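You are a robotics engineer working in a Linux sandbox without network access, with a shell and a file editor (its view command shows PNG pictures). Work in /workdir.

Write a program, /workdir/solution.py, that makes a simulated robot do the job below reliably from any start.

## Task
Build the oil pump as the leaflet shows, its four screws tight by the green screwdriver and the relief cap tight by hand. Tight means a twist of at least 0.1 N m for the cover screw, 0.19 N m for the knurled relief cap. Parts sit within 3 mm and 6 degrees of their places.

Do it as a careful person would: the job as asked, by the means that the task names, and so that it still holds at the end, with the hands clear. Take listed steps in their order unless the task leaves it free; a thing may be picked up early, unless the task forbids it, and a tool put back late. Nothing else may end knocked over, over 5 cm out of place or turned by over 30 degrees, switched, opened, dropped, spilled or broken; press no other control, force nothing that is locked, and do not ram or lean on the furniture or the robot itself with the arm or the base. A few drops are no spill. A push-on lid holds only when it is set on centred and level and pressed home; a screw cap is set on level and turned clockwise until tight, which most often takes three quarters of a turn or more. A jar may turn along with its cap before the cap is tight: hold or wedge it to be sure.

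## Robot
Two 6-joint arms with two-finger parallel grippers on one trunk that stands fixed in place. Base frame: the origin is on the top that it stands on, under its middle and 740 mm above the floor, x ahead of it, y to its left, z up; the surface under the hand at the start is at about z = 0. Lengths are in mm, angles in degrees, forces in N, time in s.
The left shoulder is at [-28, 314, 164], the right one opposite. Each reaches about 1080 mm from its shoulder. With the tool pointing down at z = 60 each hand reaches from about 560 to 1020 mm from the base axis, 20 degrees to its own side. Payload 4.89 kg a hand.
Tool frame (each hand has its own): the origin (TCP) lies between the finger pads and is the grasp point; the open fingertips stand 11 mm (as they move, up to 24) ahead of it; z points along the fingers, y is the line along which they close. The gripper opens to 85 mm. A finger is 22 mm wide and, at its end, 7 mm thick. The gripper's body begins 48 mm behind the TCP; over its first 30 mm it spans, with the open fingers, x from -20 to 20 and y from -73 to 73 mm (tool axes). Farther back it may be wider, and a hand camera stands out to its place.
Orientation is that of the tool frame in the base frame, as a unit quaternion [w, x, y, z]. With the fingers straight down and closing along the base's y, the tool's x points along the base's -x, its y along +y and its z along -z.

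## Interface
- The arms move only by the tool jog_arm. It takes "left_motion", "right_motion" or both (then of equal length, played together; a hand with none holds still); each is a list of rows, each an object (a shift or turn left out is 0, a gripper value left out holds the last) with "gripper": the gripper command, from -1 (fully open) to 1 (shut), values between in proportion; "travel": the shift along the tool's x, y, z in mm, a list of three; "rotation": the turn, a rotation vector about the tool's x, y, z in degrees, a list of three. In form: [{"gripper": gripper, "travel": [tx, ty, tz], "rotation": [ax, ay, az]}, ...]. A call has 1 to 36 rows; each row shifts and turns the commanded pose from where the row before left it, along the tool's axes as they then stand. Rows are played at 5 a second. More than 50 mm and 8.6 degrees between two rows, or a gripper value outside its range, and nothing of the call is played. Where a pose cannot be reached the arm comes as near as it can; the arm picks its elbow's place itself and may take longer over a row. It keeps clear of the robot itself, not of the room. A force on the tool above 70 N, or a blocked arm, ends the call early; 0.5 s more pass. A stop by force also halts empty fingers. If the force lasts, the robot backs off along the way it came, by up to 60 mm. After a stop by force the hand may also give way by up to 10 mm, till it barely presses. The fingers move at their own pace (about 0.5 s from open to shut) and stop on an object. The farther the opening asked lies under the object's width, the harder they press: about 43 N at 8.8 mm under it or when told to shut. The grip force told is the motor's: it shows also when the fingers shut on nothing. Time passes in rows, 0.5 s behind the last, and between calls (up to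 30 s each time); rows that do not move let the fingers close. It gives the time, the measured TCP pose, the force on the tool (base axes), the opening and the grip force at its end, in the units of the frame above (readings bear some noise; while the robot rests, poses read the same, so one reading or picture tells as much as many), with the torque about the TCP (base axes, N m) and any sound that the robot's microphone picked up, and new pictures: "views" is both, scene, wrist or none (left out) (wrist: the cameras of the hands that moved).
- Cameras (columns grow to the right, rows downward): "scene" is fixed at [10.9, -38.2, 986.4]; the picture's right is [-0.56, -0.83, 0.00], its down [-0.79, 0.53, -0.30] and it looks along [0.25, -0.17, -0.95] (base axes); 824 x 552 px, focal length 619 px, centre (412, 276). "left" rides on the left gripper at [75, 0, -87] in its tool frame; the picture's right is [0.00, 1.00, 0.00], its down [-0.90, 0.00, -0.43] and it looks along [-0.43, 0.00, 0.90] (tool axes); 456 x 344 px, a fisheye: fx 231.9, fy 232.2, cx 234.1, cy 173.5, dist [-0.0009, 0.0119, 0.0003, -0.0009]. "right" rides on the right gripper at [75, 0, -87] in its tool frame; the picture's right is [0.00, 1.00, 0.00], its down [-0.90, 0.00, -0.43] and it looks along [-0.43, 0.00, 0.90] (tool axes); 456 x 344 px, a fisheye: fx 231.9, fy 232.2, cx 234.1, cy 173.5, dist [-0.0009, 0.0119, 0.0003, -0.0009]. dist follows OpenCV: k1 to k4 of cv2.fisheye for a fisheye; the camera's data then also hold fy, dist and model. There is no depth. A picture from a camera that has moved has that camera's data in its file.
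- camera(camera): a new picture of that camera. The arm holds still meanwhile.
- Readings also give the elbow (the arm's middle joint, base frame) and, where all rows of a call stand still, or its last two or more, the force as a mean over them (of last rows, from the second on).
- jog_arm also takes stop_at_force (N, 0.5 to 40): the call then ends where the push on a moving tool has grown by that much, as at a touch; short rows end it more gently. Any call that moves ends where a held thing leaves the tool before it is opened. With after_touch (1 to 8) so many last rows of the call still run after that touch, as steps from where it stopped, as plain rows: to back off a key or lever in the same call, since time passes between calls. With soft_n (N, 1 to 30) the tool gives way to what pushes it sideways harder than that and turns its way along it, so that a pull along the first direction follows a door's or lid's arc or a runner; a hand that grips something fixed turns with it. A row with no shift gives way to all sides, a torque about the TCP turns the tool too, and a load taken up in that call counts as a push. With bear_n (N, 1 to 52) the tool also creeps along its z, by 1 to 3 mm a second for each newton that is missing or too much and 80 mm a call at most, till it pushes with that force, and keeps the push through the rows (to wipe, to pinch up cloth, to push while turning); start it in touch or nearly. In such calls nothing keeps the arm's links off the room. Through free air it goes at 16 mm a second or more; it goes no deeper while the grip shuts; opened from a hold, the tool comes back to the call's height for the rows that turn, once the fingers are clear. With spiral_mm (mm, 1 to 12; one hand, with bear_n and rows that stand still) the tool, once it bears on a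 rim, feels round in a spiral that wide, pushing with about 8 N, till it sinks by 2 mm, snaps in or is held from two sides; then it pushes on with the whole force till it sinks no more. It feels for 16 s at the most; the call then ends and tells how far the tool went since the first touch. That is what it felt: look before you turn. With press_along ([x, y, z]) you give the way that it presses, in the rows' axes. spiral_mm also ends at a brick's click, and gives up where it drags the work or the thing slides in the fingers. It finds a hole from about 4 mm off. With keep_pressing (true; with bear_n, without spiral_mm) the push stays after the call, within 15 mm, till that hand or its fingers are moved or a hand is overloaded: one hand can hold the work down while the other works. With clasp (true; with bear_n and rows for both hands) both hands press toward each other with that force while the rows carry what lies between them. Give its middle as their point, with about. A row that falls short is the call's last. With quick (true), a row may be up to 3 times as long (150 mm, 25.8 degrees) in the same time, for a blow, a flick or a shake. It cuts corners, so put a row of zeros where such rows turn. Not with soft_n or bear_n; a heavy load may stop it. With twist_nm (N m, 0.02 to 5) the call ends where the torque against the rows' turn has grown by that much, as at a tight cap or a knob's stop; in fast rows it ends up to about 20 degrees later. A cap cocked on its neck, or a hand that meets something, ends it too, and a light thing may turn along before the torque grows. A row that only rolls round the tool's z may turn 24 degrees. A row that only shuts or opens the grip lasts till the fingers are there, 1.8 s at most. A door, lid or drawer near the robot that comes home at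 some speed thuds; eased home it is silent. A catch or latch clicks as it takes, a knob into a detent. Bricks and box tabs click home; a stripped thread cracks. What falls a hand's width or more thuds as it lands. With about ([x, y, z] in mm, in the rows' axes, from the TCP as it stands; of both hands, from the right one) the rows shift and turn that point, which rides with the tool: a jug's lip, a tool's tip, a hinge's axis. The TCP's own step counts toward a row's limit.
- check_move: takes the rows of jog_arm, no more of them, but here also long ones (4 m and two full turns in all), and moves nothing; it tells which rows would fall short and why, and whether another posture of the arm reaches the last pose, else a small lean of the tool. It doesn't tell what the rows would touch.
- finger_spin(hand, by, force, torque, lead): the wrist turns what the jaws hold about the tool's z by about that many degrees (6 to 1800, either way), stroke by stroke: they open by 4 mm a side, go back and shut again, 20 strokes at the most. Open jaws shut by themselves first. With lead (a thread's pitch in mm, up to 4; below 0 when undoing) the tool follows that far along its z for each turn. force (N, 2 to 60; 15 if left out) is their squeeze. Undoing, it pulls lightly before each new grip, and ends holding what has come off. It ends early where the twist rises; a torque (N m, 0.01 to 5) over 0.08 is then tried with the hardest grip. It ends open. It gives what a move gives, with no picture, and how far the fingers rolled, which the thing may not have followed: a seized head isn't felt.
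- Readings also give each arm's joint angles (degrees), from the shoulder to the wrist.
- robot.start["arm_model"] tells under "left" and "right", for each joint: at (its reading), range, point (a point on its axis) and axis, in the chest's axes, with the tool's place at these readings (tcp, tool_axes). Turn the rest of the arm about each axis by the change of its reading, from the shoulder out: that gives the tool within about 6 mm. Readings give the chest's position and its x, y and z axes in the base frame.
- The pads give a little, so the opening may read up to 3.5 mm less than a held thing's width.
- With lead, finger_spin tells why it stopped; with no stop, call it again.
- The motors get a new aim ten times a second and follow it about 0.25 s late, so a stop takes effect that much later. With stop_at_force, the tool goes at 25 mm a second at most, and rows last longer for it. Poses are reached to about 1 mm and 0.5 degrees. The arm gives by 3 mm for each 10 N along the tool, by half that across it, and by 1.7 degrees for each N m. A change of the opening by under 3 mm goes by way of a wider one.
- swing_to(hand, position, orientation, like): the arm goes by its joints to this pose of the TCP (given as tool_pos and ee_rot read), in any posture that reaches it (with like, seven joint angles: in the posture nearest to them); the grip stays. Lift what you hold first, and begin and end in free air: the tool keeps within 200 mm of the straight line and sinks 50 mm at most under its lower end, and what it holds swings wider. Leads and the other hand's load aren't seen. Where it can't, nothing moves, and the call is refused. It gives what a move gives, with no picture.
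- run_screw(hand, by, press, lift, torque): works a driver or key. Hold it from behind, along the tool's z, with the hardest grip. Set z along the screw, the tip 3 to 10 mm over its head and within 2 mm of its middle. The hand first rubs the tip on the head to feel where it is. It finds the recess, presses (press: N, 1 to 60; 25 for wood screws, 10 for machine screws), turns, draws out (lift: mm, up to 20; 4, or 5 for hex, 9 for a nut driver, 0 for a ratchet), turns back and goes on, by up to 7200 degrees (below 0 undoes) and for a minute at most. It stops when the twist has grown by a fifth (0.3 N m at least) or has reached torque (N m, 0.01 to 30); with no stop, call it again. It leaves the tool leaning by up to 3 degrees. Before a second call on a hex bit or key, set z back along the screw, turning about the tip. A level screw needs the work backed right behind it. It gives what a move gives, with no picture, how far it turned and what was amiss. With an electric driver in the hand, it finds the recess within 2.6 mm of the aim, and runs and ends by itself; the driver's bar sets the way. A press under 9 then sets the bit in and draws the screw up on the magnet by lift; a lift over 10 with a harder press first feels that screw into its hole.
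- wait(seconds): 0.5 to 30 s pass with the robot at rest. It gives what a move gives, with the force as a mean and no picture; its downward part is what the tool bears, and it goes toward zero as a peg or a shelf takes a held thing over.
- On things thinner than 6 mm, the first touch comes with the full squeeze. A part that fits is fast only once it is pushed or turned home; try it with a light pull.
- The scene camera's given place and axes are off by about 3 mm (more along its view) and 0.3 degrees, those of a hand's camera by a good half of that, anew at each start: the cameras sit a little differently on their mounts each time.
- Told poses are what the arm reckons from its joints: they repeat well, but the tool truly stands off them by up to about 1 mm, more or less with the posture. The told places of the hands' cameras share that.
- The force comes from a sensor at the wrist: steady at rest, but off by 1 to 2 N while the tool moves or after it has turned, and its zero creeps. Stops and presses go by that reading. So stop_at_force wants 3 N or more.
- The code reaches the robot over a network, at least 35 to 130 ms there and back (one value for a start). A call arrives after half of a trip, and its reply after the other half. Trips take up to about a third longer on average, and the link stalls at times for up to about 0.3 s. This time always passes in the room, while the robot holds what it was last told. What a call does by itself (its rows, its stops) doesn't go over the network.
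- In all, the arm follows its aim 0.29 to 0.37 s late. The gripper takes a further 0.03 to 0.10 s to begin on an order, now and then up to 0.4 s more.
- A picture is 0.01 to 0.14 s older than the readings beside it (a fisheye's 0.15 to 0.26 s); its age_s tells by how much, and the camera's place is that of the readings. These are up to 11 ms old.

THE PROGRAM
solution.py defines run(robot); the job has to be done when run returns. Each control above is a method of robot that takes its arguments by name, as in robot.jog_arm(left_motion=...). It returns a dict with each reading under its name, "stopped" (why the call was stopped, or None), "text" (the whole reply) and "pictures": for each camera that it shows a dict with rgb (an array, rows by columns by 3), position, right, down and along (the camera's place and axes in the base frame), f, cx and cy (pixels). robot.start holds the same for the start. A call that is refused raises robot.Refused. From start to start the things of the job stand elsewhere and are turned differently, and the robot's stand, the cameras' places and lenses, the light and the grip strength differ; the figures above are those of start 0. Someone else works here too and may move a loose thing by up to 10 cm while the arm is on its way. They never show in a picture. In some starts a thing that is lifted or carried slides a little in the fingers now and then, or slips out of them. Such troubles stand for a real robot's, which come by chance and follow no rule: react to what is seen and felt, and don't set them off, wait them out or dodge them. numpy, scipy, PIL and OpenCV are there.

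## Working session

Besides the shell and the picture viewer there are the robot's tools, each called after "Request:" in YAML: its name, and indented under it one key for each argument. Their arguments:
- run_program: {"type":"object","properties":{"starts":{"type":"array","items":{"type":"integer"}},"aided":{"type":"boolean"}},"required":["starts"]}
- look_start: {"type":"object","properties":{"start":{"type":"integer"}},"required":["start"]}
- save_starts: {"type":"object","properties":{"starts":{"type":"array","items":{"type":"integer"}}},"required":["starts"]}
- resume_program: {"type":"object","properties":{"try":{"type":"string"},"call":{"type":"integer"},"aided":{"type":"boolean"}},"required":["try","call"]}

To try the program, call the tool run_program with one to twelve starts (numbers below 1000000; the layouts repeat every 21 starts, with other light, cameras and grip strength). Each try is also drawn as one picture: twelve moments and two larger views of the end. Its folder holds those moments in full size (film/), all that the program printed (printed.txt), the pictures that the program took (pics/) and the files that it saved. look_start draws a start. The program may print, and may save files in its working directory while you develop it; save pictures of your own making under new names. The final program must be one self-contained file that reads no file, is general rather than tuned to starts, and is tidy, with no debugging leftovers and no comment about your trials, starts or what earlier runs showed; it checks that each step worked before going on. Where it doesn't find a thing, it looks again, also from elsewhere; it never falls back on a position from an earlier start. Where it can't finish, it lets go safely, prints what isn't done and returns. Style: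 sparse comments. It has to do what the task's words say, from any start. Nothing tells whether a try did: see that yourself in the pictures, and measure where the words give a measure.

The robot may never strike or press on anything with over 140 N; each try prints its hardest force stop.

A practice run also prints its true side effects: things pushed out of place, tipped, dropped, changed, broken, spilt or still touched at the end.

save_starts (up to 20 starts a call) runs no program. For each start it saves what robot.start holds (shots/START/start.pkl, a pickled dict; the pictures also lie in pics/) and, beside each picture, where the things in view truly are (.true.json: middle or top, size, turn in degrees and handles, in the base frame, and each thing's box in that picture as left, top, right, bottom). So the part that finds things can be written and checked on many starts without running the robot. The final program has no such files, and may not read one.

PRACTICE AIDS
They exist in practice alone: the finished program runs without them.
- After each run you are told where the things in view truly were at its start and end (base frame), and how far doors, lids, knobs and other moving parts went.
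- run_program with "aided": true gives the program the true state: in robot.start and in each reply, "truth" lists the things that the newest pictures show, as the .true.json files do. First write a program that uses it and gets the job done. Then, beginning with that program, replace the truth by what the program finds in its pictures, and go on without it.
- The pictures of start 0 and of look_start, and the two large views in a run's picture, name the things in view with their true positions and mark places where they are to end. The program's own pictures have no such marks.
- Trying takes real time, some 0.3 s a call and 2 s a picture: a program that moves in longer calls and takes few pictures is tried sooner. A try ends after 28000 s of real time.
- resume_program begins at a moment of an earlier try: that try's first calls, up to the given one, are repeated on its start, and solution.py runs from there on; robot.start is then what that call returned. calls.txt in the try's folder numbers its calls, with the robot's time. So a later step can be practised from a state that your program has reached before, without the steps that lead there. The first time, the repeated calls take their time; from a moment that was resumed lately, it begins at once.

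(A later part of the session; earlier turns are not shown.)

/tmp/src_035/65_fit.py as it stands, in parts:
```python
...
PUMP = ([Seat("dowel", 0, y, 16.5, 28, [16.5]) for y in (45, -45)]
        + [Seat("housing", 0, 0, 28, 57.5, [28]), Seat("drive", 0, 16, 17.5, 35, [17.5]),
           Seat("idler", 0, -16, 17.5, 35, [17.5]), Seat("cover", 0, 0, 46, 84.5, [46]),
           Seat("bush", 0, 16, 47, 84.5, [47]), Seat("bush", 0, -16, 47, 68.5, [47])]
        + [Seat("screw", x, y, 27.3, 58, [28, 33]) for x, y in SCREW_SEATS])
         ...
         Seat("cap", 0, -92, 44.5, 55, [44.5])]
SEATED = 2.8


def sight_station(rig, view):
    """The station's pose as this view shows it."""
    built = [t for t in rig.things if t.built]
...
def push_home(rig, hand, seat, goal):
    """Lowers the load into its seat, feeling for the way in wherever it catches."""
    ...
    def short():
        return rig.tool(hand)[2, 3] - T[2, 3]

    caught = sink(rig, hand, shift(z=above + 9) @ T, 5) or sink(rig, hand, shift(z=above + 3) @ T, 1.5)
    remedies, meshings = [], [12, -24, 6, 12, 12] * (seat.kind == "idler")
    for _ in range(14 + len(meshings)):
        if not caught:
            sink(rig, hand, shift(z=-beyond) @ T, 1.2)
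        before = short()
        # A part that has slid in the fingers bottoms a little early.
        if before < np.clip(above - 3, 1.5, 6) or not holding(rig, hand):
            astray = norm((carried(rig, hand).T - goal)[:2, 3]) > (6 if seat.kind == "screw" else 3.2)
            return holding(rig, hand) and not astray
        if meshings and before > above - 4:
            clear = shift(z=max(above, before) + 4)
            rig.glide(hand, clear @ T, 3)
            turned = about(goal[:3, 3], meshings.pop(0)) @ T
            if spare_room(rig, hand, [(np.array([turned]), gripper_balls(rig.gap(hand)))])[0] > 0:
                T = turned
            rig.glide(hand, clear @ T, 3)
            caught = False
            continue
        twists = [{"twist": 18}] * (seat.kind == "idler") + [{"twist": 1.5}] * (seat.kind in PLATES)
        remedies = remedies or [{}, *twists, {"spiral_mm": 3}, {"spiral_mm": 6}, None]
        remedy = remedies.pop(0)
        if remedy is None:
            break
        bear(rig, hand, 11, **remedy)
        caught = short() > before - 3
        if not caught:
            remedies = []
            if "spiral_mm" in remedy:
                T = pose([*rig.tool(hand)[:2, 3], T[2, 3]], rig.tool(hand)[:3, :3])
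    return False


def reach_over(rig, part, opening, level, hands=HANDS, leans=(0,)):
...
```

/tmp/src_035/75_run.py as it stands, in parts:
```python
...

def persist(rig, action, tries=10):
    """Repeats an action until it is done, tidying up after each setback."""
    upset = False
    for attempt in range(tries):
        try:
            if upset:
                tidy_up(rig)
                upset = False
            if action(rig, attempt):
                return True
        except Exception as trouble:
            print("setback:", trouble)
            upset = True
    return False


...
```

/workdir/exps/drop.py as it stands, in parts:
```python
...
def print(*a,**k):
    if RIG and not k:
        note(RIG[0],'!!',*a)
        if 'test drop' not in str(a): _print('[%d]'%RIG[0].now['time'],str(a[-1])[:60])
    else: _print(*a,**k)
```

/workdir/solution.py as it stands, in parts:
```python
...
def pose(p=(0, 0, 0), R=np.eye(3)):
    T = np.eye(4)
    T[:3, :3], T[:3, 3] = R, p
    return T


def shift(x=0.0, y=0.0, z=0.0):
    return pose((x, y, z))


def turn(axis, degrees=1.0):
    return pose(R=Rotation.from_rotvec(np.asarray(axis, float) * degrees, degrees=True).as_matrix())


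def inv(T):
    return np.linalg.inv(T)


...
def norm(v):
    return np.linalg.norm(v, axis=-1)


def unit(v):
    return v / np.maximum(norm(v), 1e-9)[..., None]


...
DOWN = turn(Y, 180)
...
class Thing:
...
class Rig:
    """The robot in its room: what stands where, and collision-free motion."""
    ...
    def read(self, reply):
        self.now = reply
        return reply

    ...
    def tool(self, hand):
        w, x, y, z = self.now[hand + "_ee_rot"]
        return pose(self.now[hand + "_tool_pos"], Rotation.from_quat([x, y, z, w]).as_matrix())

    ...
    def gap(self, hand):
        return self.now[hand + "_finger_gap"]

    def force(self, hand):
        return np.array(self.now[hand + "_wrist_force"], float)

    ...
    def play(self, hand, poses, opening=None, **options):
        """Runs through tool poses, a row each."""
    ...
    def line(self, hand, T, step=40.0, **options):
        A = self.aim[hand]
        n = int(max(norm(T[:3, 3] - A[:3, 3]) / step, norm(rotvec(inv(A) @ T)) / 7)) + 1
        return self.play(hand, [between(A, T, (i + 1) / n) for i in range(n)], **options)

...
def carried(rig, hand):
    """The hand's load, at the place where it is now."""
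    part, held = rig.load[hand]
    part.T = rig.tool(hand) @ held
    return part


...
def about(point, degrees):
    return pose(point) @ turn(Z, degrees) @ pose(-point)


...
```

View /tmp/o1.png

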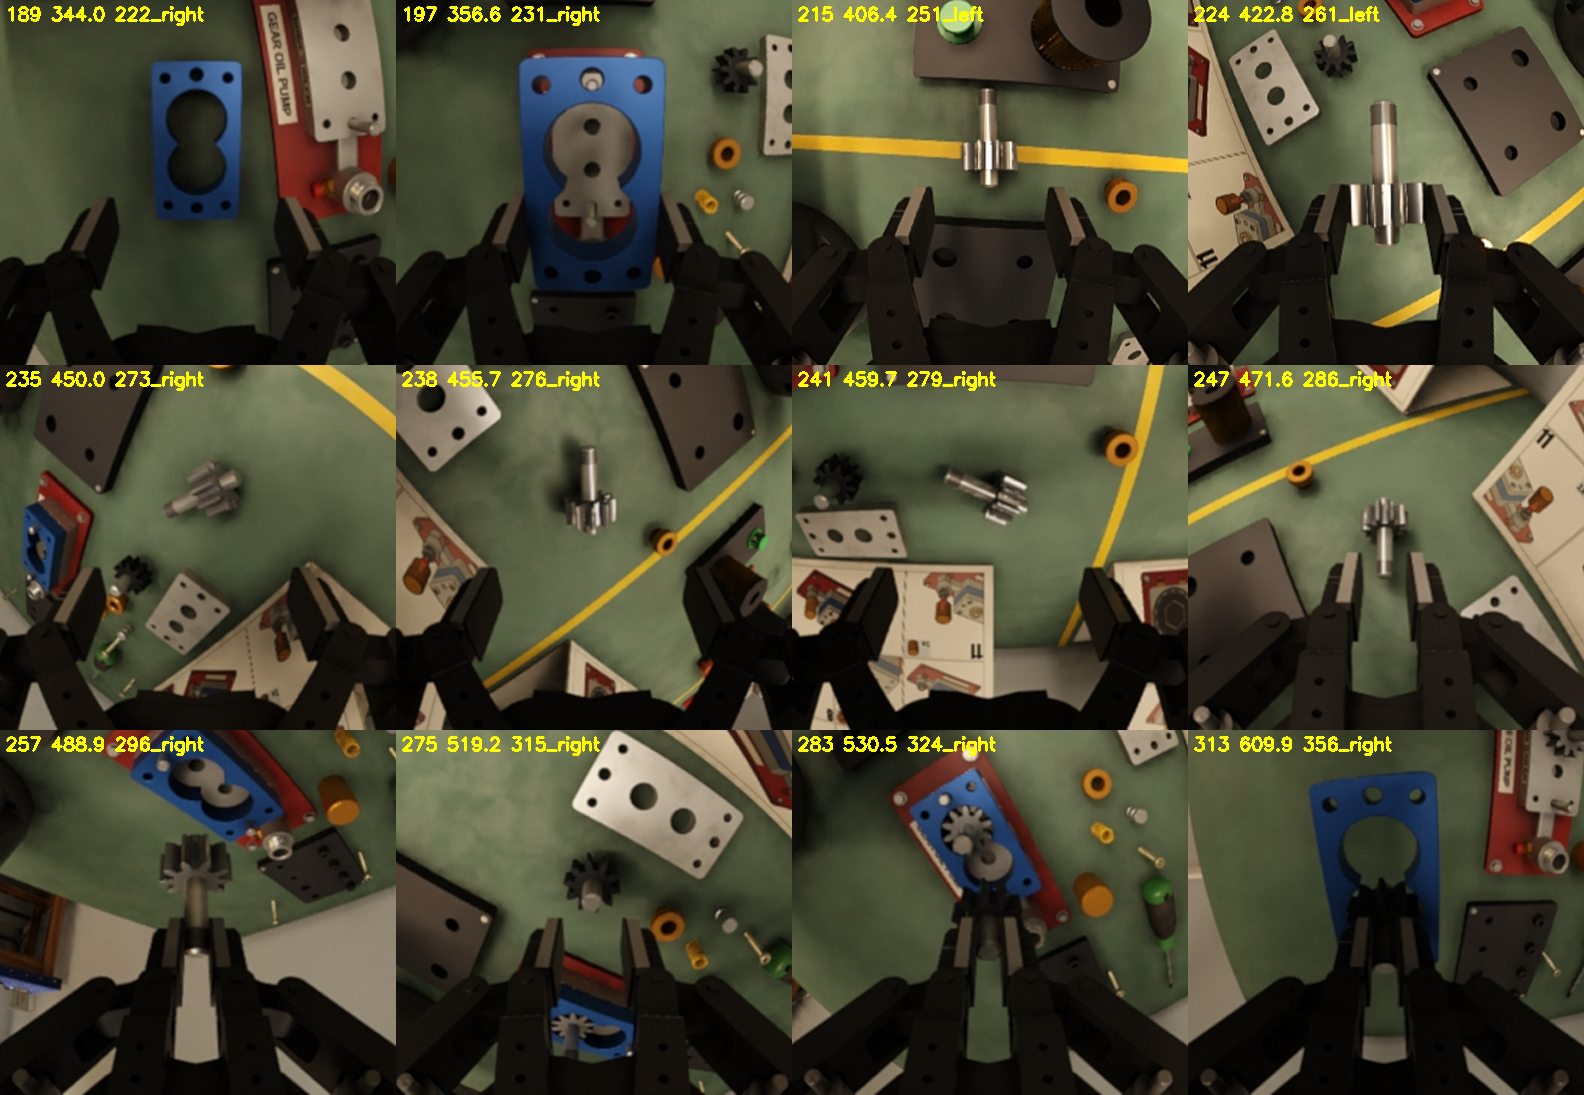

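View /tmp/o2.png

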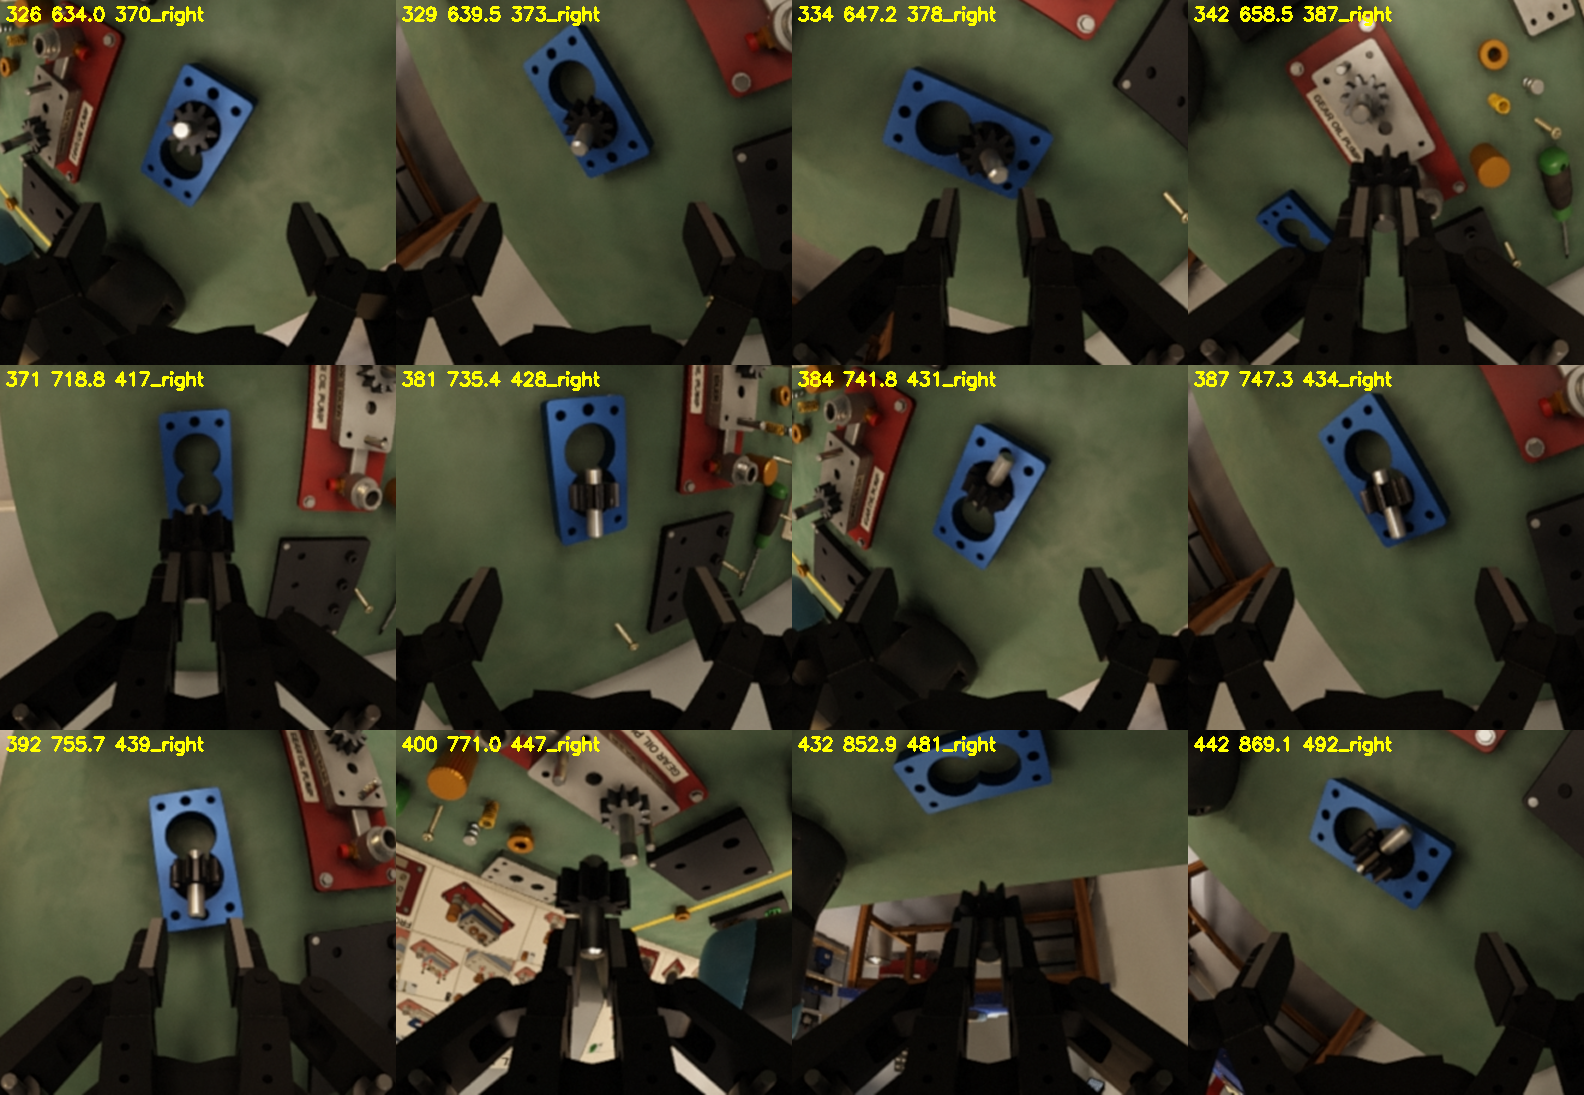

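```bash
cd /workdir; sed -n 1,150p src/40_robot.py; ls exps dev | head -60; grep -n "idler\|drive\b" src/20_shapes.py; cat shots/0/pics/*scene*.true.json 2>/dev/null | head -c 600
```

```text
# ---------------------------------------------------------------- moving

STAGE_WALL, STAGE_BACK = -391.0, 425.0
CRUISE = 72.0
SWEEP = np.array([1, 1, 1, 0.55, 0.55, 0.35])
POLE = Thing("pole", shift(-5, 8, 110) @ turn(Y, -13.7))
PARKS = {
    "left": [(-10, -15, 105, 90, 90, 0), (-50, -15, 105, 90, 90, 0), (-10, -25, 75, 50, 90, 0)],
    "right": [(pan, lift, bend, lift + bend, 90, 0) for lift, bend in ((-22, 95), (-20, 55), (0, 35))
              for pan in range(-150, 151, 15)],
}


def height(T, balls):
    """How high the lowest of the balls stands, for each tool pose."""
    return (T[..., 2, :3] @ balls[:, :3].T - balls[:, 3]).min(-1) + T[..., 2, 3]


class Rig:
    """The robot in its room: what stands where, and collision-free motion."""

    def __init__(self, robot):
        self.robot = robot
        self.read(robot.start)
        self.aim = {h: self.tool(h) for h in HANDS}
        self.opening = dict.fromkeys(HANDS, 85.0)
        self.load = dict.fromkeys(HANDS)
        self.things = [Thing("trunk", pose()), POLE]
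        self.station = None
        self.flops, self.lost = [], {}
        self.driver_home = None
        self.meeting, self.missed_meetings = 0, collections.Counter()
        self.balked = {h: [] for h in HANDS}
        self.mount = {h: pose() for h in HANDS}
        self.random = np.random.default_rng(0)

    def read(self, reply):
        self.now = reply
        return reply

    def work(self, hand, reply):
        """Takes in the reply to a call in which the hand has moved by itself."""
        self.read(reply)
        self.aim[hand] = self.tool(hand)
        if self.load[hand] is None:
            self.opening[hand] = self.gap(hand)
        return reply

    def tool(self, hand):
        w, x, y, z = self.now[hand + "_ee_rot"]
        return pose(self.now[hand + "_tool_pos"], Rotation.from_quat([x, y, z, w]).as_matrix())

    def q(self, hand):
        return np.delete(np.array(self.now[hand + "_joint angles"], float), 2)

    def gap(self, hand):
        return self.now[hand + "_finger_gap"]

    def force(self, hand):
        return np.array(self.now[hand + "_wrist_force"], float)

    def torque(self, hand):
        return np.array(self.now[hand + "_ft_torque"], float)

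    def hand_balls(self, hand, gap=None, load=True):
        """The gripper and its load; load is a (thing, pose in the tool) pair, or True for the present one."""
        balls = gripper_balls(self.gap(hand) if gap is None else gap)
        load = self.load[hand] if load is True else load
        if load:
            skin = carry(load[1], load[0].skin(10))
            balls = np.vstack([balls, np.c_[skin, np.zeros((len(skin), 2))]])
        return balls

    def room_distance(self, points, skip=(), reach=110.0):
        p = carry(inv(self.station), points)
        d = np.minimum(p[..., 2], np.minimum(p[..., 1] - STAGE_WALL, STAGE_BACK - p[..., 0]))
        held = [load[0] for load in self.load.values() if load]
        for thing in self.things:
            if thing not in skip and thing not in held:
                local = carry(inv(thing.T), points)
                near = ((local > thing.low - reach) & (local < thing.high + reach)).all(-1)
                d[near] = np.minimum(d[near], thing.distance(points[near]))
        return d

    def clearance(self, hand, q, balls, skip=(), other="now"):
        """Spare room (mm) per posture. other: the other arm's joints, "now", or None for its foot alone."""
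        q = np.atleast_2d(q)
        spare = np.full(len(q), -99.0)
        valid = np.flatnonzero(np.isfinite(q).all(1))
        for part in np.array_split(valid, len(valid) // 300 + 1) if len(valid) else ():
            T, capsules = links(hand, q[part])
            grip = balls[:, :3] @ T[:, :3, :3].transpose(0, 2, 1) + T[:, None, :3, 3]
            arm, radii = link_balls(capsules)
            worst = [(self.room_distance(grip, skip, 65) - balls[:, 3] - balls[:, 4]).min(1),
                     (self.room_distance(arm, skip, 100) - radii - 12).min(1),
                     (arm[:, :15, 1] - self.station[1, 3] - STAGE_WALL - radii[:15] - 36).min(1),
                     (capsule_distance(grip, capsules[:4] + capsules[5:6]) - balls[:, 3] - 9 - 6.5 * balls[:, 4]).min(1),
                     (capsule_distance(grip, capsules[1:3]) - balls[:, 3] - 26).min(1),
                     (capsule_distance(arm[:, -12:], capsules[:4]) - radii[-12:] - 9).min(1),
                     POLE.distance(capsules[5][0]) - 100,
                     3 * (norm((T[:, :3, 3] - TOOL * T[:, :3, 2] - SHOULDER * MIRROR[hand])[:, :2]) - 146)]
            points = np.concatenate([grip, arm], 1)
            sizes = np.r_[balls[:, 3], radii]
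            berth = sizes + np.r_[20 + 6 * balls[:, 4], 39 + 0 * radii]
            mate = OTHER[hand]
            mate_T, mate_links = links(mate, self.q(mate) if other is None or isinstance(other, str) else other)
            worst.append((capsule_distance(points, mate_links[:2 if other is None else None]) - berth).min(1))
            if other is not None:
                held = self.hand_balls(mate)
                spots, reach = carry(mate_T[0], held[:, :3]), np.where(held[:, 3] > 0, held[:, 3] + 30, 12)
                near = norm(points - mate_T[0, :3, 3]) < 280
                d = np.full(near.shape, 150.0)
                d[near] = (cdist(points[near], spots) - reach).min(1)
                worst.append((d - sizes).min(1))
            worst += [(norm(q[part] - bad) - 7) * 3 for bad in self.balked[hand]]
            spare[part] = np.min(worst, 0)
        return spare

    def route(self, hand, goal, tries, margin):
        """Joint-space waypoints to goal, found by growing a tree from either end, or None."""
        start, balls = self.q(hand), self.hand_balls(hand)
        ends = links(hand, [start, goal])[0]
        ends_spare, ends_height = self.clearance(hand, [start, goal], balls), height(ends, balls)

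        def advance(a, b):
            q = np.linspace(a, b, int(np.abs((b - a) * SWEEP).max() / 1.2) + 2)
            T = links(hand, q)[0]
            away = norm(T[:, None, :3, 3] - ends[:, :3, 3])
            free = height(T, balls) >= np.minimum(CRUISE, (ends_height - 3 + 0.2 * away).min(1))
            need = np.minimum(margin, (np.minimum(ends_spare, margin) - 1.5 + 0.06 * away).min(1))
            for part in np.array_split(np.arange(len(q)), len(q) // 16 + 1):
                free[part] &= self.clearance(hand, q[part], balls) >= need[part]
                if not free[part].all():
                    return q[max(free.argmin() - 3, 0)]
            return b

        def grow(tree, q):
            node = min(tree, key=lambda way: norm((way[-1] - q) * SWEEP))
            end = advance(node[-1], q)
            if end is q or norm(end - node[-1]) > 3:
                node = node + [end]
                tree.append(node)
            return node

        if advance(start, goal) is goal:
            return [start, goal]
        trees = [[[start]], [[goal]]]
        for attempt in range(tries):
dev:
__pycache__
clean.py
data.py
dry.py
exp.py
fitself.py
k0.py
lg.py
lib0.py
log.py
off.py
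sheet.py
t_cal.py
t_col.py
t_dims.py
t_find.py
t_near.py
t_ortho.py
t_plan.py
vis0.py
vt.py

exps:
collect.py
drop.py
e1.py
e2.py
e3.py
e4.py
p1.py
17:    "drive": [rod(6, 0, 11), rod(19, 11, 28), rod(6, 28, 67)],
18:    "idler": [rod(6, 0, 11), rod(19, 11, 28), rod(6, 28, 51)],
{"time_s": 0.0, "things": [{"name": "dowel pin", "centre": [260.0, -360.0, 25.0], "size": [8.0, 8.0, 41.0], "yaw": -90.0, "tilt": 0, "foot_top_z": [4.0, 45.0], "box": [483, 226, 491, 239]}, {"name": "dowel pin", "centre": [260.0, -398.0, 25.0], "size": [8.0, 8.0, 41.0], "yaw": -90.0, "tilt": 0, "foot_top_z": [4.0, 45.0], "box": [501, 214, 509, 227]}, {"name": "gear housing", "centre": [129.0, 46.0, 9.0], "size": [108.0, 58.0, 18.0], "yaw": 29.0, "tilt": 0, "foot_top_z": [0.0, 18.0], "box": [281, 410, 361, 477]}, {"name": "long-shafted drive gear", "centre": [312.0, -109.0, 25.0], "size": [38.0
```

```bash
cd /workdir; cat src/20_shapes.py | sed -n 1,75p; cat dev/clean.py; grep -n "meshings" /tmp/src_0*/65_fit.py | head -20
```

```text
# ---------------------------------------------------------------- shapes

def rod(radius, z0, z1, x=0.0, y=0.0):
    return [x, y, (z0 + z1) / 2, radius, radius, (z1 - z0) / 2, radius]


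def slab(half_x, half_y, z0, z1, x=0.0, y=0.0, corner=4.0):
    return [x, y, (z0 + z1) / 2, half_x, half_y, (z1 - z0) / 2, corner]


# Each part stands on its origin, the way up that it is built in.
SHAPES = {
    "dowel": [rod(4, 0, 41)],
    "housing": [slab(29, 54, 0, 18)],
    "drive": [rod(6, 0, 11), rod(19, 11, 28), rod(6, 28, 67)],
    "idler": [rod(6, 0, 11), rod(19, 11, 28), rod(6, 28, 51)],
    "cover": [slab(29, 54, 0, 12)],
    "bush": [rod(9, 0, 11), rod(12.7, 11, 20)],
    "screw": [rod(3, 0, 36), rod(5.5, 36, 40)],
    "piston": [rod(7, 0, 22)],
    "spring": [rod(6.5, 0, 26)],
    "cap": [rod(16, 0, 38)],
    "driver": [rod(3, 0, 13), rod(3, 13, 102), rod(12.5, 102, 127), rod(16, 127, 186), rod(14, 186, 204)],
    "base": [slab(29, 54, 7, 28), slab(45.5, 99, 0, 7, -6, -23), slab(7.7, 14, 7, 20, y=-66, corner=0),
             rod(15, 7, 39, y=-92), rod(11, 39, 52, y=-92), slab(7.5, 5, 14, 25, -22, -92, 0)]
            + [rod(6, 7, 10, x, y) for x in (-42, 30.5) for y in (-112.7, 66.3)],
    "gear rack": [slab(60, 66, 0, 16, -10, 180)],
    "pin rack": [slab(55, 75, 0, 12, -10, -230)] + [rod(6.5, 12, 22, 20, -173 - 38 * i) for i in range(4)],
    "neighbour": [slab(72, 38.5, 0, 16, 5, 390), rod(28, 16, 100, 37, 390), rod(15, 16, 62, -38, 390),
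                  slab(70, 62, 0, 40, 5, 525), rod(40, 40, 132, 15, 525), slab(130, 300, 0, 90, 20, 900)],
    "leaflet": [slab(80, 211, 0, 298, 79, corner=0)],
    "trunk": [rod(52, 0, 90), slab(80, 28, 85, 112, -8)],
    "pole": [rod(17, 0, 850), rod(100, 700, 900, 80)],
}

SCREW_SEATS = [(20, 43), (-20, -43), (-20, 43), (20, -43)]


def bores(z, gear, dowel, screw):
    return ([rod(gear, z, z, y=y) for y in (-16, 16)] + [rod(dowel, z, z, y=y) for y in (-45, 45)]
            + [rod(screw, z, z, x, y) for x, y in SCREW_SEATS])


HOLES = {
    "base": bores(28, 6, 3.9, 2.8) + [rod(7.6, 52, 52, y=-92)],
    "housing": bores(18, 19.8, 4.3, 3.4), "cover": bores(12, 9.1, 4.1, 3.1), "bush": [rod(6.4, 20, 20)],
    "gear rack": [rod(r, 16, 16, x, y) for r, x in ((9.8, -42), (6.8, 22)) for y in (144, 216)],
    "pin rack": [rod(r, 12, 12, -40, -173 - 38 * i) for i, r in enumerate((4.7, 4.7, 7.7, 7.2))],
}


class Thing:
    def __init__(self, kind, T, solids=None):
        self.kind, self.T = kind, T
        self.solids = np.array(solids or SHAPES[kind], float)
        self.low = (self.solids[:, :3] - self.solids[:, 3:6]).min(0)
        self.high = (self.solids[:, :3] + self.solids[:, 3:6]).max(0)
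        self.length = self.high[2]
        self.radius = norm(self.high - self.low) / 2
        self.volume = 7 * self.solids[:, 3:6].prod(1).sum()
        self.built = self.askew = False

    @property
    def middle(self):
        return carry(self.T, (self.low + self.high) / 2)

    @property
    def axis(self):
        return self.T[:3, 2]

    def distance(self, points):
        """Signed distance of points from the surface."""
        local = (points - self.T[:3, 3]) @ self.T[:3, :3]
"""rebuild views from the pics of a clean run"""
exec(open('/workdir/dev/lg.py').read())
import json,os
CAMT=pose(CAMERA,np.column_stack([Y,np.cross(GAZE,Y),GAZE]))
def clean_log(run,station):
    fs=sorted(glob.glob(f'/workdir/runs/{run}/pics/*_*.png'),key=lambda f:int(os.path.basename(f).split('_')[0]))
    out=[];state={h:links(h,PARKS[h][0])[0][0] for h in HANDS}
    for f in fs:
        n,h=os.path.basename(f)[:-4].split('_')
        if int(n)==0: continue
        pic=json.load(open(f[:-3]+'json'));pic['rgb']=cv2.imread(f)[...,::-1].copy()
        R=Rotation.from_matrix(np.column_stack([pic[k] for k in('right','down','along')])).as_matrix()
        state={**{h:links(h,PARKS[h][0] if h=='left' else PARKS[h][3])[0][0] for h in HANDS},h:pose(pic['position'],R)@inv(CAMT)}
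        now={'time':0}
        for s in HANDS:
            T=state[s];x,y,z,w=Rotation.from_matrix(T[:3,:3]).as_quat()
            now.update({s+'_ee_rot':[w,x,y,z],s+'_tool_pos':T[:3,3],s+'_finger_gap':85,s+'_joint angles':np.insert(np.nan_to_num(joints(s,T)[0]),2,0)})
        out.append(dict(n=int(n),pic=pic,hand=h,now=now,truth=None,tag='',station=shift(*station),mount={s:pose() for s in HANDS},opening={},aim={},things=[],load=dict.fromkeys(HANDS)))
    r=rig_of(out[0]);vs=[view_of(l) for l in out[:8]];calibrate(r,vs)
    things=[('trunk',pose()),('pole',POLE.T)]+[(k,r.station) for k in('base','gear rack','pin rack','neighbour')]+[('leaflet',r.station@shift(*at)@LEAN) for at in((228,-10),(227.5,525))]
    for l in out: l.update(station=r.station,mount=r.mount,things=[(k,T,False,0) for k,T in things])
    return out
def build(r,n):
    for s in (PUMP+VALVE)[:n]:
        t=Thing(s.kind,r.station@shift(s.x,s.y,s.z));t.built=True;r.things.append(t)
def sheet_of(vs,things,centre=None,half=60,s=4):
    ims=[overlay(g,v,things,centre,half=half,s=s) for v in vs[:6]];ims+=[ims[0]*0]*(6-len(ims))
    cv2.imwrite('/tmp/o.png',np.vstack([np.hstack(ims[:3]),np.hstack(ims[3:6])])[...,::-1])
CASES={41:('032_start41',(300,-537),5,(314,360),'cover'),47:('032_start47',(300,-487),1,(208,240),'dowel'),50:('032_start50',(300,-587),12,(701,740),'driver')}
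def case(n,span=None):
    run,st,nb,sp,kind=CASES[n];span=span or sp
    f=f'/tmp/clean{n}.pkl'
    if not os.path.exists(f): pickle.dump(clean_log(run,st),open(f,'wb'))
    L=[l for l in pickle.load(open(f,'rb')) if span[0]<=l['n']<span[1]]
    r=rig_of(L[-1]);build(r,nb)
    return r,[view_of(l) for l in L],kind
/tmp/src_028/65_fit.py:45:    remedies, meshings = [], [12, -24] * (seat.kind == "idler")
/tmp/src_028/65_fit.py:54:        if meshings and before > above - 4:
/tmp/src_028/65_fit.py:56:            T = about(goal[:3, 3], meshings.pop(0)) @ T
/tmp/src_029/65_fit.py:45:    remedies, meshings = [], [12, -24] * (seat.kind == "idler")
/tmp/src_029/65_fit.py:54:        if meshings and before > above - 4:
/tmp/src_029/65_fit.py:56:            T = about(goal[:3, 3], meshings.pop(0)) @ T
/tmp/src_031/65_fit.py:45:    remedies, meshings = [], [12, -24] * (seat.kind == "idler")
/tmp/src_031/65_fit.py:54:        if meshings and before > above - 4:
/tmp/src_031/65_fit.py:56:            T = about(goal[:3, 3], meshings.pop(0)) @ T
/tmp/src_032/65_fit.py:45:    remedies, meshings = [], [12, -24] * (seat.kind == "idler")
/tmp/src_032/65_fit.py:54:        if meshings and before > above - 4:
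/tmp/src_032/65_fit.py:56:            T = about(goal[:3, 3], meshings.pop(0)) @ T
/tmp/src_033/65_fit.py:45:    remedies, meshings = [], [12, -24] * (seat.kind == "idler")
/tmp/src_033/65_fit.py:54:        if meshings and before > above - 4:
/tmp/src_033/65_fit.py:56:            T = about(goal[:3, 3], meshings.pop(0)) @ T
/tmp/src_034/65_fit.py:45:    remedies, meshings = [], [12, -24] * (seat.kind == "idler")
/tmp/src_034/65_fit.py:54:        if meshings and before > above - 4:
/tmp/src_034/65_fit.py:57:            T = about(goal[:3, 3], meshings.pop(0)) @ T
/tmp/src_035/65_fit.py:46:    remedies, meshings = [], [12, -24, 6, 12, 12] * (seat.kind == "idler")
/tmp/src_035/65_fit.py:47:    for _ in range(14 + len(meshings)):
```

```bash
cd /workdir; sed -n 150,284p src/40_robot.py; cat dev/exp.py; cat mk.sh
```

```text
        for attempt in range(tries):
            side = attempt % 2
            stray = self.random.uniform(0.1, min(0.3 + attempt / 40, 2)) * self.random.normal(0, [30, 14, 18, 15, 14, 40])
            stray[3] += stray[1] + stray[2]
            mix = np.clip(self.random.uniform(-0.4, 1.4, 3), 0, 1)[[0, 1, 1, 1, 2, 2]]
            q = np.clip(start + mix * (goal - start) + stray, JOINT_LOW, JOINT_HIGH)
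            if attempt < 14:
                q = joints(hand, shift(z=60 * (attempt // 2 + 1)) @ ends[side])[0]
            if np.isfinite(q).all():
                half = grow(trees[side], q)
                rest = grow(trees[1 - side], half[-1])
                if rest[-1] is half[-1]:
                    path = (half + rest[-2::-1])[::1 - 2 * side]
                    for i in itertools.takewhile(lambda i: i < len(path) - 2, itertools.count()):
                        far = (k for k in range(len(path) - 1, i + 1, -1) if advance(path[i], path[k]) is path[k])
                        del path[i + 1:next(far, i + 1)]
                    return path
        return None

    def play(self, hand, poses, opening=None, **options):
        """Runs through tool poses, a row each."""
        if opening is not None:
            self.opening[hand] = float(np.clip(opening, 0, 85))
        rows, at = [], self.aim[hand]
        for T in poses:
            start, whole = at, inv(at) @ T
            n = int(max(norm(whole[:3, 3]) / 48, norm(rotvec(whole)) / 8.3)) + 1
            for to in (between(start, T, (i + 1) / n) for i in range(n)):
                step, at = inv(at) @ to, to
                rows.append({"gripper": 1 - self.opening[hand] / 42.5,
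                             "travel": step[:3, 3].tolist(), "rotation": rotvec(step).tolist()})
        for i in range(0, len(rows), 36):
            reply = self.read(self.robot.jog_arm(**{hand + "_motion": rows[i:i + 36]}, **options))
            if reply["stopped"]:
                break
        now = self.tool(hand)
        if reply["stopped"]:
            at = now
        elif "bear_n" in options:
            at = now @ pose(np.array(options.get("press_along", Z)) * 0.3 * options["bear_n"])
        else:
            miss = inv(at) @ now
            at = between(at, now, 1.0 if norm(miss[:3, 3]) > 3 or norm(rotvec(miss)) > 2 else 0.25)
        self.aim[hand] = at
        return reply

    def line(self, hand, T, step=40.0, **options):
        A = self.aim[hand]
        n = int(max(norm(T[:3, 3] - A[:3, 3]) / step, norm(rotvec(inv(A) @ T)) / 7)) + 1
        return self.play(hand, [between(A, T, (i + 1) / n) for i in range(n)], **options)

    def run_to(self, hand, poses, **options):
        reply = self.play(hand, poses, **options)
        if reply["stopped"]:
            raise Setback("stopped on the way: " + reply["stopped"])

    def glide(self, hand, T, step=20.0, **options):
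        """A straight move that has to arrive."""
        reply = self.line(hand, T, step, **options)
        if reply["stopped"] or not self.reached(hand, T, 4):
            raise Setback("a straight move ended early: " + (reply["stopped"] or "out of reach"))

    def reached(self, hand, T, slack):
        miss = inv(self.tool(hand)) @ T
        return norm(miss[:3, 3]) < slack and norm(rotvec(miss)) < slack / 2

    def set_opening(self, hand, opening):
        return self.play(hand, [self.aim[hand]] * 2, opening)

    def follow(self, hand, path):
        for a, b in zip(path, path[1:]):
            T = links(hand, np.linspace(a, b, 101))[0]
            turns = Rotation.from_matrix(T[:-1, :3, :3].transpose(0, 2, 1) @ T[1:, :3, :3]).magnitude()
            effort = np.maximum(norm(np.diff(T[:, :3, 3], axis=0)) / 36, np.degrees(turns) / 7.2)
            total = np.r_[0, np.cumsum(effort)]
            marks = np.interp(np.linspace(0, total[-1], int(total[-1]) + 2)[1:], total, np.linspace(0, 1, 101))
            self.run_to(hand, links(hand, a + marks[:, None] * (b - a))[0])
            if not self.reached(hand, T[-1], 8):
                self.shun(hand, b)
                return False
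        return True

    def shun(self, hand, goal):
        """Remembers where the arm would not go on toward these joint angles."""
        left = np.nan_to_num(goal - self.q(hand))
        self.balked[hand].append(self.q(hand) + min(norm(left) + 3, 9) * unit(left))

    def park_for(self, hand, postures, balls, skip=()):
        """Postures of the other arm that leave room for these postures of hand, the nearest first."""
        mate = OTHER[hand]
        parks = np.array(PARKS[mate], float)
        parks = parks[self.clearance(mate, parks, self.hand_balls(mate), other=None) > 15]
        parks = [self.q(mate)] + sorted(parks, key=lambda q: norm((q - self.q(mate))[:3]))
        alone, tight = self.clearance(hand, postures, balls, skip, None), []
        for park in parks:
            spare = self.clearance(hand, postures, balls, skip, park) + 0.5
            if (spare >= np.minimum(alone, 20)).all():
                yield park
            elif (spare >= np.minimum(alone, 0)).all():
                tight.append((spare.sum(), park))
        yield from (park for _, park in sorted(tight, key=lambda t: -t[0]))

    def way_for(self, hand, poses, skip=(), opening=20):
        """Whether the other arm can make room for these tool poses."""
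        return next(self.park_for(hand, joints(hand, np.array(poses)), gripper_balls(opening), skip), None) is not None

    def travel(self, hand, goal, tries):
        for _ in range(4):
            path = self.clearance(hand, goal, self.hand_balls(hand))[0] > -6 and (
                self.route(hand, goal, tries // 3, 14) or self.route(hand, goal, tries, 6))
            if not path:
                break
            if self.follow(hand, path):
                return True
        return False

    def go(self, hand, T, then=(), skip=()):
        """Moves through free air to T; the other arm makes way for it and for the poses that follow."""
        postures = joints(hand, np.array([T, *then]))
        if not np.isfinite(postures).all():
            raise Setback("out of reach")
        mate = OTHER[hand]
        for park in itertools.islice(self.park_for(hand, postures, self.hand_balls(hand), skip), 5):
            if norm(park - self.q(mate)) > 1 and not self.travel(mate, park, 120):
                self.park(hand)
                if not self.travel(mate, park, 300):
                    continue
            if self.travel(hand, postures[0], 250):
                return
        raise Setback("no free way")

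    def park(self, hand):
        parks = np.array(PARKS[hand], float)
        parks = parks[self.clearance(hand, parks, self.hand_balls(hand)) > 15]
        return any(self.travel(hand, q, 150) for q in sorted(parks, key=lambda q: norm((q - self.q(hand))[:3]))[:3])

import pickle,time,sys
sys.path.insert(0,'/workdir/dev')
NAMES={'dowel pin':'dowel','gear housing':'housing','long-shafted drive gear':'drive','black idler gear':'idler','pump cover':'cover','bronze bush':'bush','relief piston':'piston','relief spring':'spring','cover screw':'screw','knurled relief cap':'cap','green cross screwdriver':'driver'}
def truth_things(tr):
    out=[]
    for t in tr:
        if t['name'] not in NAMES: continue
        th=Thing(NAMES[t['name']],pose())
        if th.kind=='driver': R=turn(Z,t['yaw']+180)@turn(Y,90)
        elif th.kind in('housing','cover'): R=turn(Z,t['yaw']+90)
        else: R=turn(Z,t['yaw'])@turn(Y,t['tilt'])
        th.T=pose(t['centre'])@R@shift(z=-th.length/2); th.raw=t; out.append(th)
    return out
def setup(robot,st=None):
    r=Rig(robot); th=truth_things(robot.start.get('truth',[]))
    if st is None:
        d=max((t for t in th if t.kind=='dowel'),key=lambda t:t.T[1,3]); st=d.T[:2,3]+[40,173]
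    r.station=shift(*st)
    r.things+=th+[Thing(k,r.station) for k in('base','gear rack','pin rack','neighbour')]
    r.pics=[]
    return r
def pic(r,h,tag=''):
    o=r.robot.camera(camera=h);p=o['pictures'][h];p['tool']=r.tool(h) if h!='scene' else None;p['gap']=r.gap(h) if h!='scene' else 0;p['truth']=o.get('truth');p['tag']=tag;p['hand']=h
    p['q']={k:r.q(k) for k in HANDS};p['tools']={k:r.tool(k) for k in HANDS};p['gaps']={k:r.gap(k) for k in HANDS}
    r.pics.append(p);pickle.dump(r.pics,open('pics.pkl','wb'));return p
def say(r,h,tag=''):
    o=r.now;print(tag,'|',o['time'],o[h+'_tool_pos'],'F',o[h+'_wrist_force'],'M',o[h+'_ft_torque'],'gap',o[h+'_finger_gap'],o[h+'_gripper_force'],'|',o['stopped'],[l for l in o['text'].split('\n') if not l.startswith(('left','right','chest','time','stops so')) and l!=o['stopped']])
def tell(p,kind):
    print('   truth',[(t['centre'],t['yaw'],t['tilt']) for t in p['truth'] if NAMES.get(t['name'])==kind])
#!/bin/bash
# experiment build: library + dev logging + given body
cd /workdir; cat src/[1-7]*.py dev/log.py $1 > solution.py; python3 -c "import ast;ast.parse(open('solution.py').read())"
```

```bash
cd /workdir; cp solution.py /tmp/solution_035.py; cat > /tmp/e77.py <<'EOF'

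def run(robot):
    rig = Rig(robot); h = "right"
    rig.opening[h] = 0
    T = rig.tool(h)
    print(np.round(T, 3), rig.gap(h), rig.force(h))
    z0 = T[2, 3]
    rig.line(h, shift(z=3) @ T, 2)
    axis = T[:3, 3].copy()
    for a in (0, 12, -12):
        for y in (2, 1, 0, -1, -2):
            row = []
            for x in (-2, -1, 0, 1, 2):
                P = shift(x, y) @ about(axis, a) @ T
                rig.play(h, [shift(z=2.5) @ pose([*rig.aim[h][:2, 3], z0], rig.aim[h][:3, :3]), shift(z=2.5) @ P])
                rig.line(h, shift(z=-4) @ P, 1.2, stop_at_force=5)
                d = rig.tool(h)[:3, 3] - T[:3, 3]
                row.append("%5.1f %5.1f %5.1f" % tuple(d))
            print(a, y, " | ".join(row), flush=True)
EOF
cat src/[1-7]*.py /tmp/e77.py > solution.py
```

```text
(no output)
```

Request:
resume_program:
  try: "036_start77"
  call: 286

```text
start 77: the program ran to its end; ended at 764 s after 151 calls; force stops 0; side effects: pump idler is still touched; picture: runs/037_start77/film.png
truly, at the start (base frame, mm): dowel pin middle [210.0, -760.0, 25.0], turned -90.0 degrees; dowel pin middle [210.0, -798.0, 25.0], turned -90.0 degrees; gear housing middle [144.0, -632.0, 9.0], turned -99.0 degrees; long-shafted drive gear middle [237.0, -274.0, 16.0], turned -162.0 degrees; black idler gear middle [366.0, -524.0, 26.0], turned 2.0 degrees; pump cover middle [432.0, -540.0, 6.0], turned -88.0 degrees; bronze bush middle [342.0, -312.0, 10.0], turned 40.0 degrees; bronze bush middle [362.0, -593.0, 10.0], turned 80.0 degrees; relief piston middle [389.0, -637.0, 11.0], turned -121.0 degrees; relief spring middle [350.0, -637.0, 13.0], turned -31.0 degrees; cover screw middle [386.0, -678.0, 20.0], turned -154.0 degrees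; cover screw middle [305.0, -821.0, 20.0], turned 131.0 degrees; cover screw middle [445.0, -774.0, 20.0], turned -140.0 degrees; cover screw middle [141.0, -860.0, 20.0], turned -43.0 degrees; knurled relief cap middle [317.0, -686.0, 19.0], turned -89.0 degrees; cartridge filter leaflet middle [574.0, -62.0, 133.0], turned -90.0 degrees
truly, at the end (base frame, mm): dowel pin middle [250.0, -542.0, 37.0], turned -90.0 degrees; gear housing middle [250.0, -587.0, 37.0], turned -90.0 degrees; long-shafted drive gear middle [250.0, -571.0, 51.0], turned -83.0 degrees; black idler gear middle [253.0, -604.0, 61.0], turned 16.0 degrees; pump cover middle [432.0, -540.0, 6.0], turned -88.0 degrees; bronze bush middle [342.0, -312.0, 10.0], turned 40.0 degrees; bronze bush middle [362.0, -593.0, 10.0], turned 80.0 degrees; relief piston middle [389.0, -637.0, 11.0], turned -121.0 degrees; relief spring middle [350.0, -637.0, 13.0], turned -31.0 degrees; cover screw middle [386.0, -678.0, 20.0], turned -154.0 degrees; cover screw middle [305.0, -821.0, 20.0], turned 131.0 degrees; cover screw middle [445.0, -774.0, 20.0], turned -140.0 degrees; knurled relief cap middle [317.0, -686.0, 19.0], turned -89.0 degrees; green cross screwdriver middle [385.0, -812.0, 15.0], turned -90.0 degrees; oil pump leaflet middle [574.0, -612.0, 133.0], turned -90.0 degrees; new filter element middle [287.0, -197.0, 47.0], turned -90.0 degrees
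[[ 5.010e-01  8.650e-01  1.000e-03  2.495e+02]
 [ 8.650e-01 -5.010e-01 -2.000e-03 -6.039e+02]
 [-1.000e-03  2.000e-03 -1.000e+00  9.380e+01]
 [ 0.000e+00  0.000e+00  0.000e+00  1.000e+00]] 11.9 [ 0.4  0.3 -0.1]
0 2  -1.2   1.7   0.4 |  -1.5   2.6   0.4 |  -0.3   1.4  -0.4 |   1.5   2.3   0.3 |   2.0   1.8   0.2
0 1  -2.0   1.2   0.5 |  -1.1   0.7  -0.7 |  -0.2   0.8  -0.6 |   1.3   1.6   0.0 |   1.8   1.1   0.1
0 0  -1.8  -0.4  -0.8 |  -0.9   0.3  -0.7 |  -0.4   0.0  -0.9 |   1.0   0.5   0.0 |   2.2  -0.7   0.8
0 -1  -1.9  -0.8  -1.1 |  -1.1  -1.4  -3.7 |   0.0  -0.6  -0.3 |   0.4  -1.3  -0.4 |   1.8  -0.9   0.7
0 -2  -1.4  -2.1  -4.2 |  -0.3  -1.7  -4.5 |   0.0  -1.9  -4.1 |   1.0  -1.5   0.0 |   2.5  -2.5   0.6
12 2  -2.2   2.3   1.0 |  -1.0   1.5   0.1 |  -0.1   1.8  -0.2 |   1.3   2.0  -0.6 |   1.1   1.7  -0.9
12 1  -0.8   1.4  -0.2 |  -1.2   0.5  -0.4 |  -0.1   0.6  -1.7 |   0.1   1.6  -1.1 |   2.5   1.4   0.5
12 0  -2.0   0.0  -1.5 |  -0.7  -0.4  -2.2 |  -0.3   0.4  -1.9 |   1.0  -0.2  -1.1 |   2.5   0.2   0.6
12 -1  -2.2  -0.9  -2.2 |  -1.2  -1.5  -2.4 |  -0.4  -1.1  -2.5 |   1.2  -1.2  -1.2 |   2.3  -0.8   0.3
12 -2  -2.0  -2.2  -2.9 |  -1.1  -1.9  -3.2 |  -0.7  -2.2  -3.2 |   0.5  -2.0  -1.9 |   2.6  -2.1   0.6
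-12 2  -2.4   1.9  -1.3 |  -1.2   2.1  -1.4 |   0.9   2.2  -1.5 |   0.7   2.2  -1.6 |   1.8   1.5  -1.6
-12 1  -1.8   1.7  -1.3 |  -1.3   0.6  -1.5 |   0.1   1.1  -1.8 |   0.8   0.7  -1.5 |   2.2   0.8  -1.6
-12 0  -2.2   0.7  -1.6 |  -0.6  -0.5  -1.7 |  -0.1   0.3  -1.6 |   0.7  -0.3  -1.7 |   1.8   0.0   0.0
-12 -1  -1.3  -0.9  -1.7 |  -1.5  -0.8  -1.6 |   0.2  -1.1  -2.0 |   0.4  -0.9  -0.1 |   2.1  -1.0   0.2
-12 -2  -1.3  -2.4  -2.1 |  -1.5  -2.2  -2.1 |   0.0  -1.1  -0.7 |   1.5  -2.2   0.5 |   1.5  -2.4   0.7
```

```bash
cd /workdir; python3 - <<'EOF'
import re
p='src/65_fit.py'; s=open(p).read()
s=s.replace('''SEATED = 2.8
''','''SEATED = 2.8
# Shifts along the pads and turns with which the idler is offered until its teeth mesh.
MESHINGS = ([(0, 12), (0, -12)] + [(x * side, a) for x in (1.3, 2.6) for a in (0, 12, -12) for side in (-1, 1)]
            + [(0, 18), (0, -6), (0, 6)])
''')
s=s.replace('''    remedies, meshings = [], [12, -24, 6, 12, 12] * (seat.kind == "idler")
''','''    remedies, meshings = [], MESHINGS * (seat.kind == "idler")
    first, along = T, unit(np.cross(T[:3, 1], Z))
''')
s=s.replace('''            turned = about(goal[:3, 3], meshings.pop(0)) @ T
''','''            slide, degrees = meshings.pop(0)
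            turned = about(goal[:3, 3], degrees) @ pose(slide * along) @ first
''')
s=s.replace('''            astray = norm((carried(rig, hand).T - goal)[:2, 3]) > (6 if seat.kind == "screw" else 3.2)
''','''            astray = norm((carried(rig, hand).T - goal)[:2, 3]) > {"screw": 6, "idler": 5}.get(seat.kind, 3.2)
''')
s=s.replace('''                T = pose([*rig.tool(hand)[:2, 3], T[2, 3]], rig.tool(hand)[:3, :3])
    return False
''','''                T = pose([*rig.tool(hand)[:2, 3], T[2, 3]], rig.tool(hand)[:3, :3])
    # An idler that binds in its pocket would lift the housing; it is let go there and pressed home.
    return seat.kind == "idler" and short() < above - 2.5
''')
open(p,'w').write(s)
p='src/75_run.py'; s=open(p).read()
s=s.replace("tries=10","tries=15")
open(p,'w').write(s)
EOF
diff -r /tmp/src_035 src; cat src/[1-7]*.py > solution.py; rm -rf /tmp/src_038; cp -r src /tmp/src_038
cat > /tmp/u9.py <<'EOF'
exec(open('/workdir/solution.py').read())
class Fake:
    def __init__(s):
        s.station=shift(250,-587); s.T=pose([250,-603,160])@turn(Z,60)@DOWN; s.aim={'right':s.T}; s.n=0
        part=Thing('idler',pose()); s.goal=s.station@shift(0,-16,17.5); s.z0=s.goal[2,3]+58
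        s.load={'right':(part,inv(pose([250,-603,s.z0])@turn(Z,60)@DOWN)@s.goal)}
    def tool(s,h): return s.T
    def gap(s,h): return 12
    def reached(s,*a): return True
    def line(s,h,T,*a,**k):
        ok=norm(T[:2,3]-WANT)<0.9 or s.T[2,3]<s.z0+16
        hit=T[2,3]<s.z0+17.5 and not ok
        s.T=s.aim[h]=pose([*T[:2,3],s.z0+17.5 if hit else max(T[2,3],s.z0)],T[:3,:3]); s.n+=1
        return {'stopped':'touch' if hit else None}
    glide=line
    def play(s,*a,**k): return {'stopped':None}
spare_room=lambda *a:[5]
for WANT in ([250,-603],[251.2,-601],[248.8,-605],[260,-600]):
    f=Fake(); print(push_home(f,'right',PUMP[4],f.goal),f.n,f.T[:3,3])
EOF
OMP_NUM_THREADS=1 python3 /tmp/u9.py
```

```text
diff -r /tmp/src_035/65_fit.py src/65_fit.py
14a15,17
> # Shifts along the pads and turns with which the idler is offered until its teeth mesh.
> MESHINGS = ([(0, 12), (0, -12)] + [(x * side, a) for x in (1.3, 2.6) for a in (0, 12, -12) for side in (-1, 1)]
>             + [(0, 18), (0, -6), (0, 6)])
46c49,50
<     remedies, meshings = [], [12, -24, 6, 12, 12] * (seat.kind == "idler")
---
>     remedies, meshings = [], MESHINGS * (seat.kind == "idler")
>     first, along = T, unit(np.cross(T[:3, 1], Z))
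53c57
<             astray = norm((carried(rig, hand).T - goal)[:2, 3]) > (6 if seat.kind == "screw" else 3.2)
---
>             astray = norm((carried(rig, hand).T - goal)[:2, 3]) > {"screw": 6, "idler": 5}.get(seat.kind, 3.2)
58c62,63
<             turned = about(goal[:3, 3], meshings.pop(0)) @ T
---
>             slide, degrees = meshings.pop(0)
>             turned = about(goal[:3, 3], degrees) @ pose(slide * along) @ first
75c80,81
<     return False
---
>     # An idler that binds in its pocket would lift the housing; it is let go there and pressed home.
>     return seat.kind == "idler" and short() < above - 2.5
diff -r /tmp/src_035/75_run.py src/75_run.py
35c35
< def persist(rig, action, tries=10):
---
> def persist(rig, action, tries=15):
True 3 [ 250.  -603.    75.5]
True 33 [ 251.3        -600.74833395   75.5       ]
True 30 [ 248.7        -605.25166605   75.5       ]
False 54 [ 250. -603.   93.]
```

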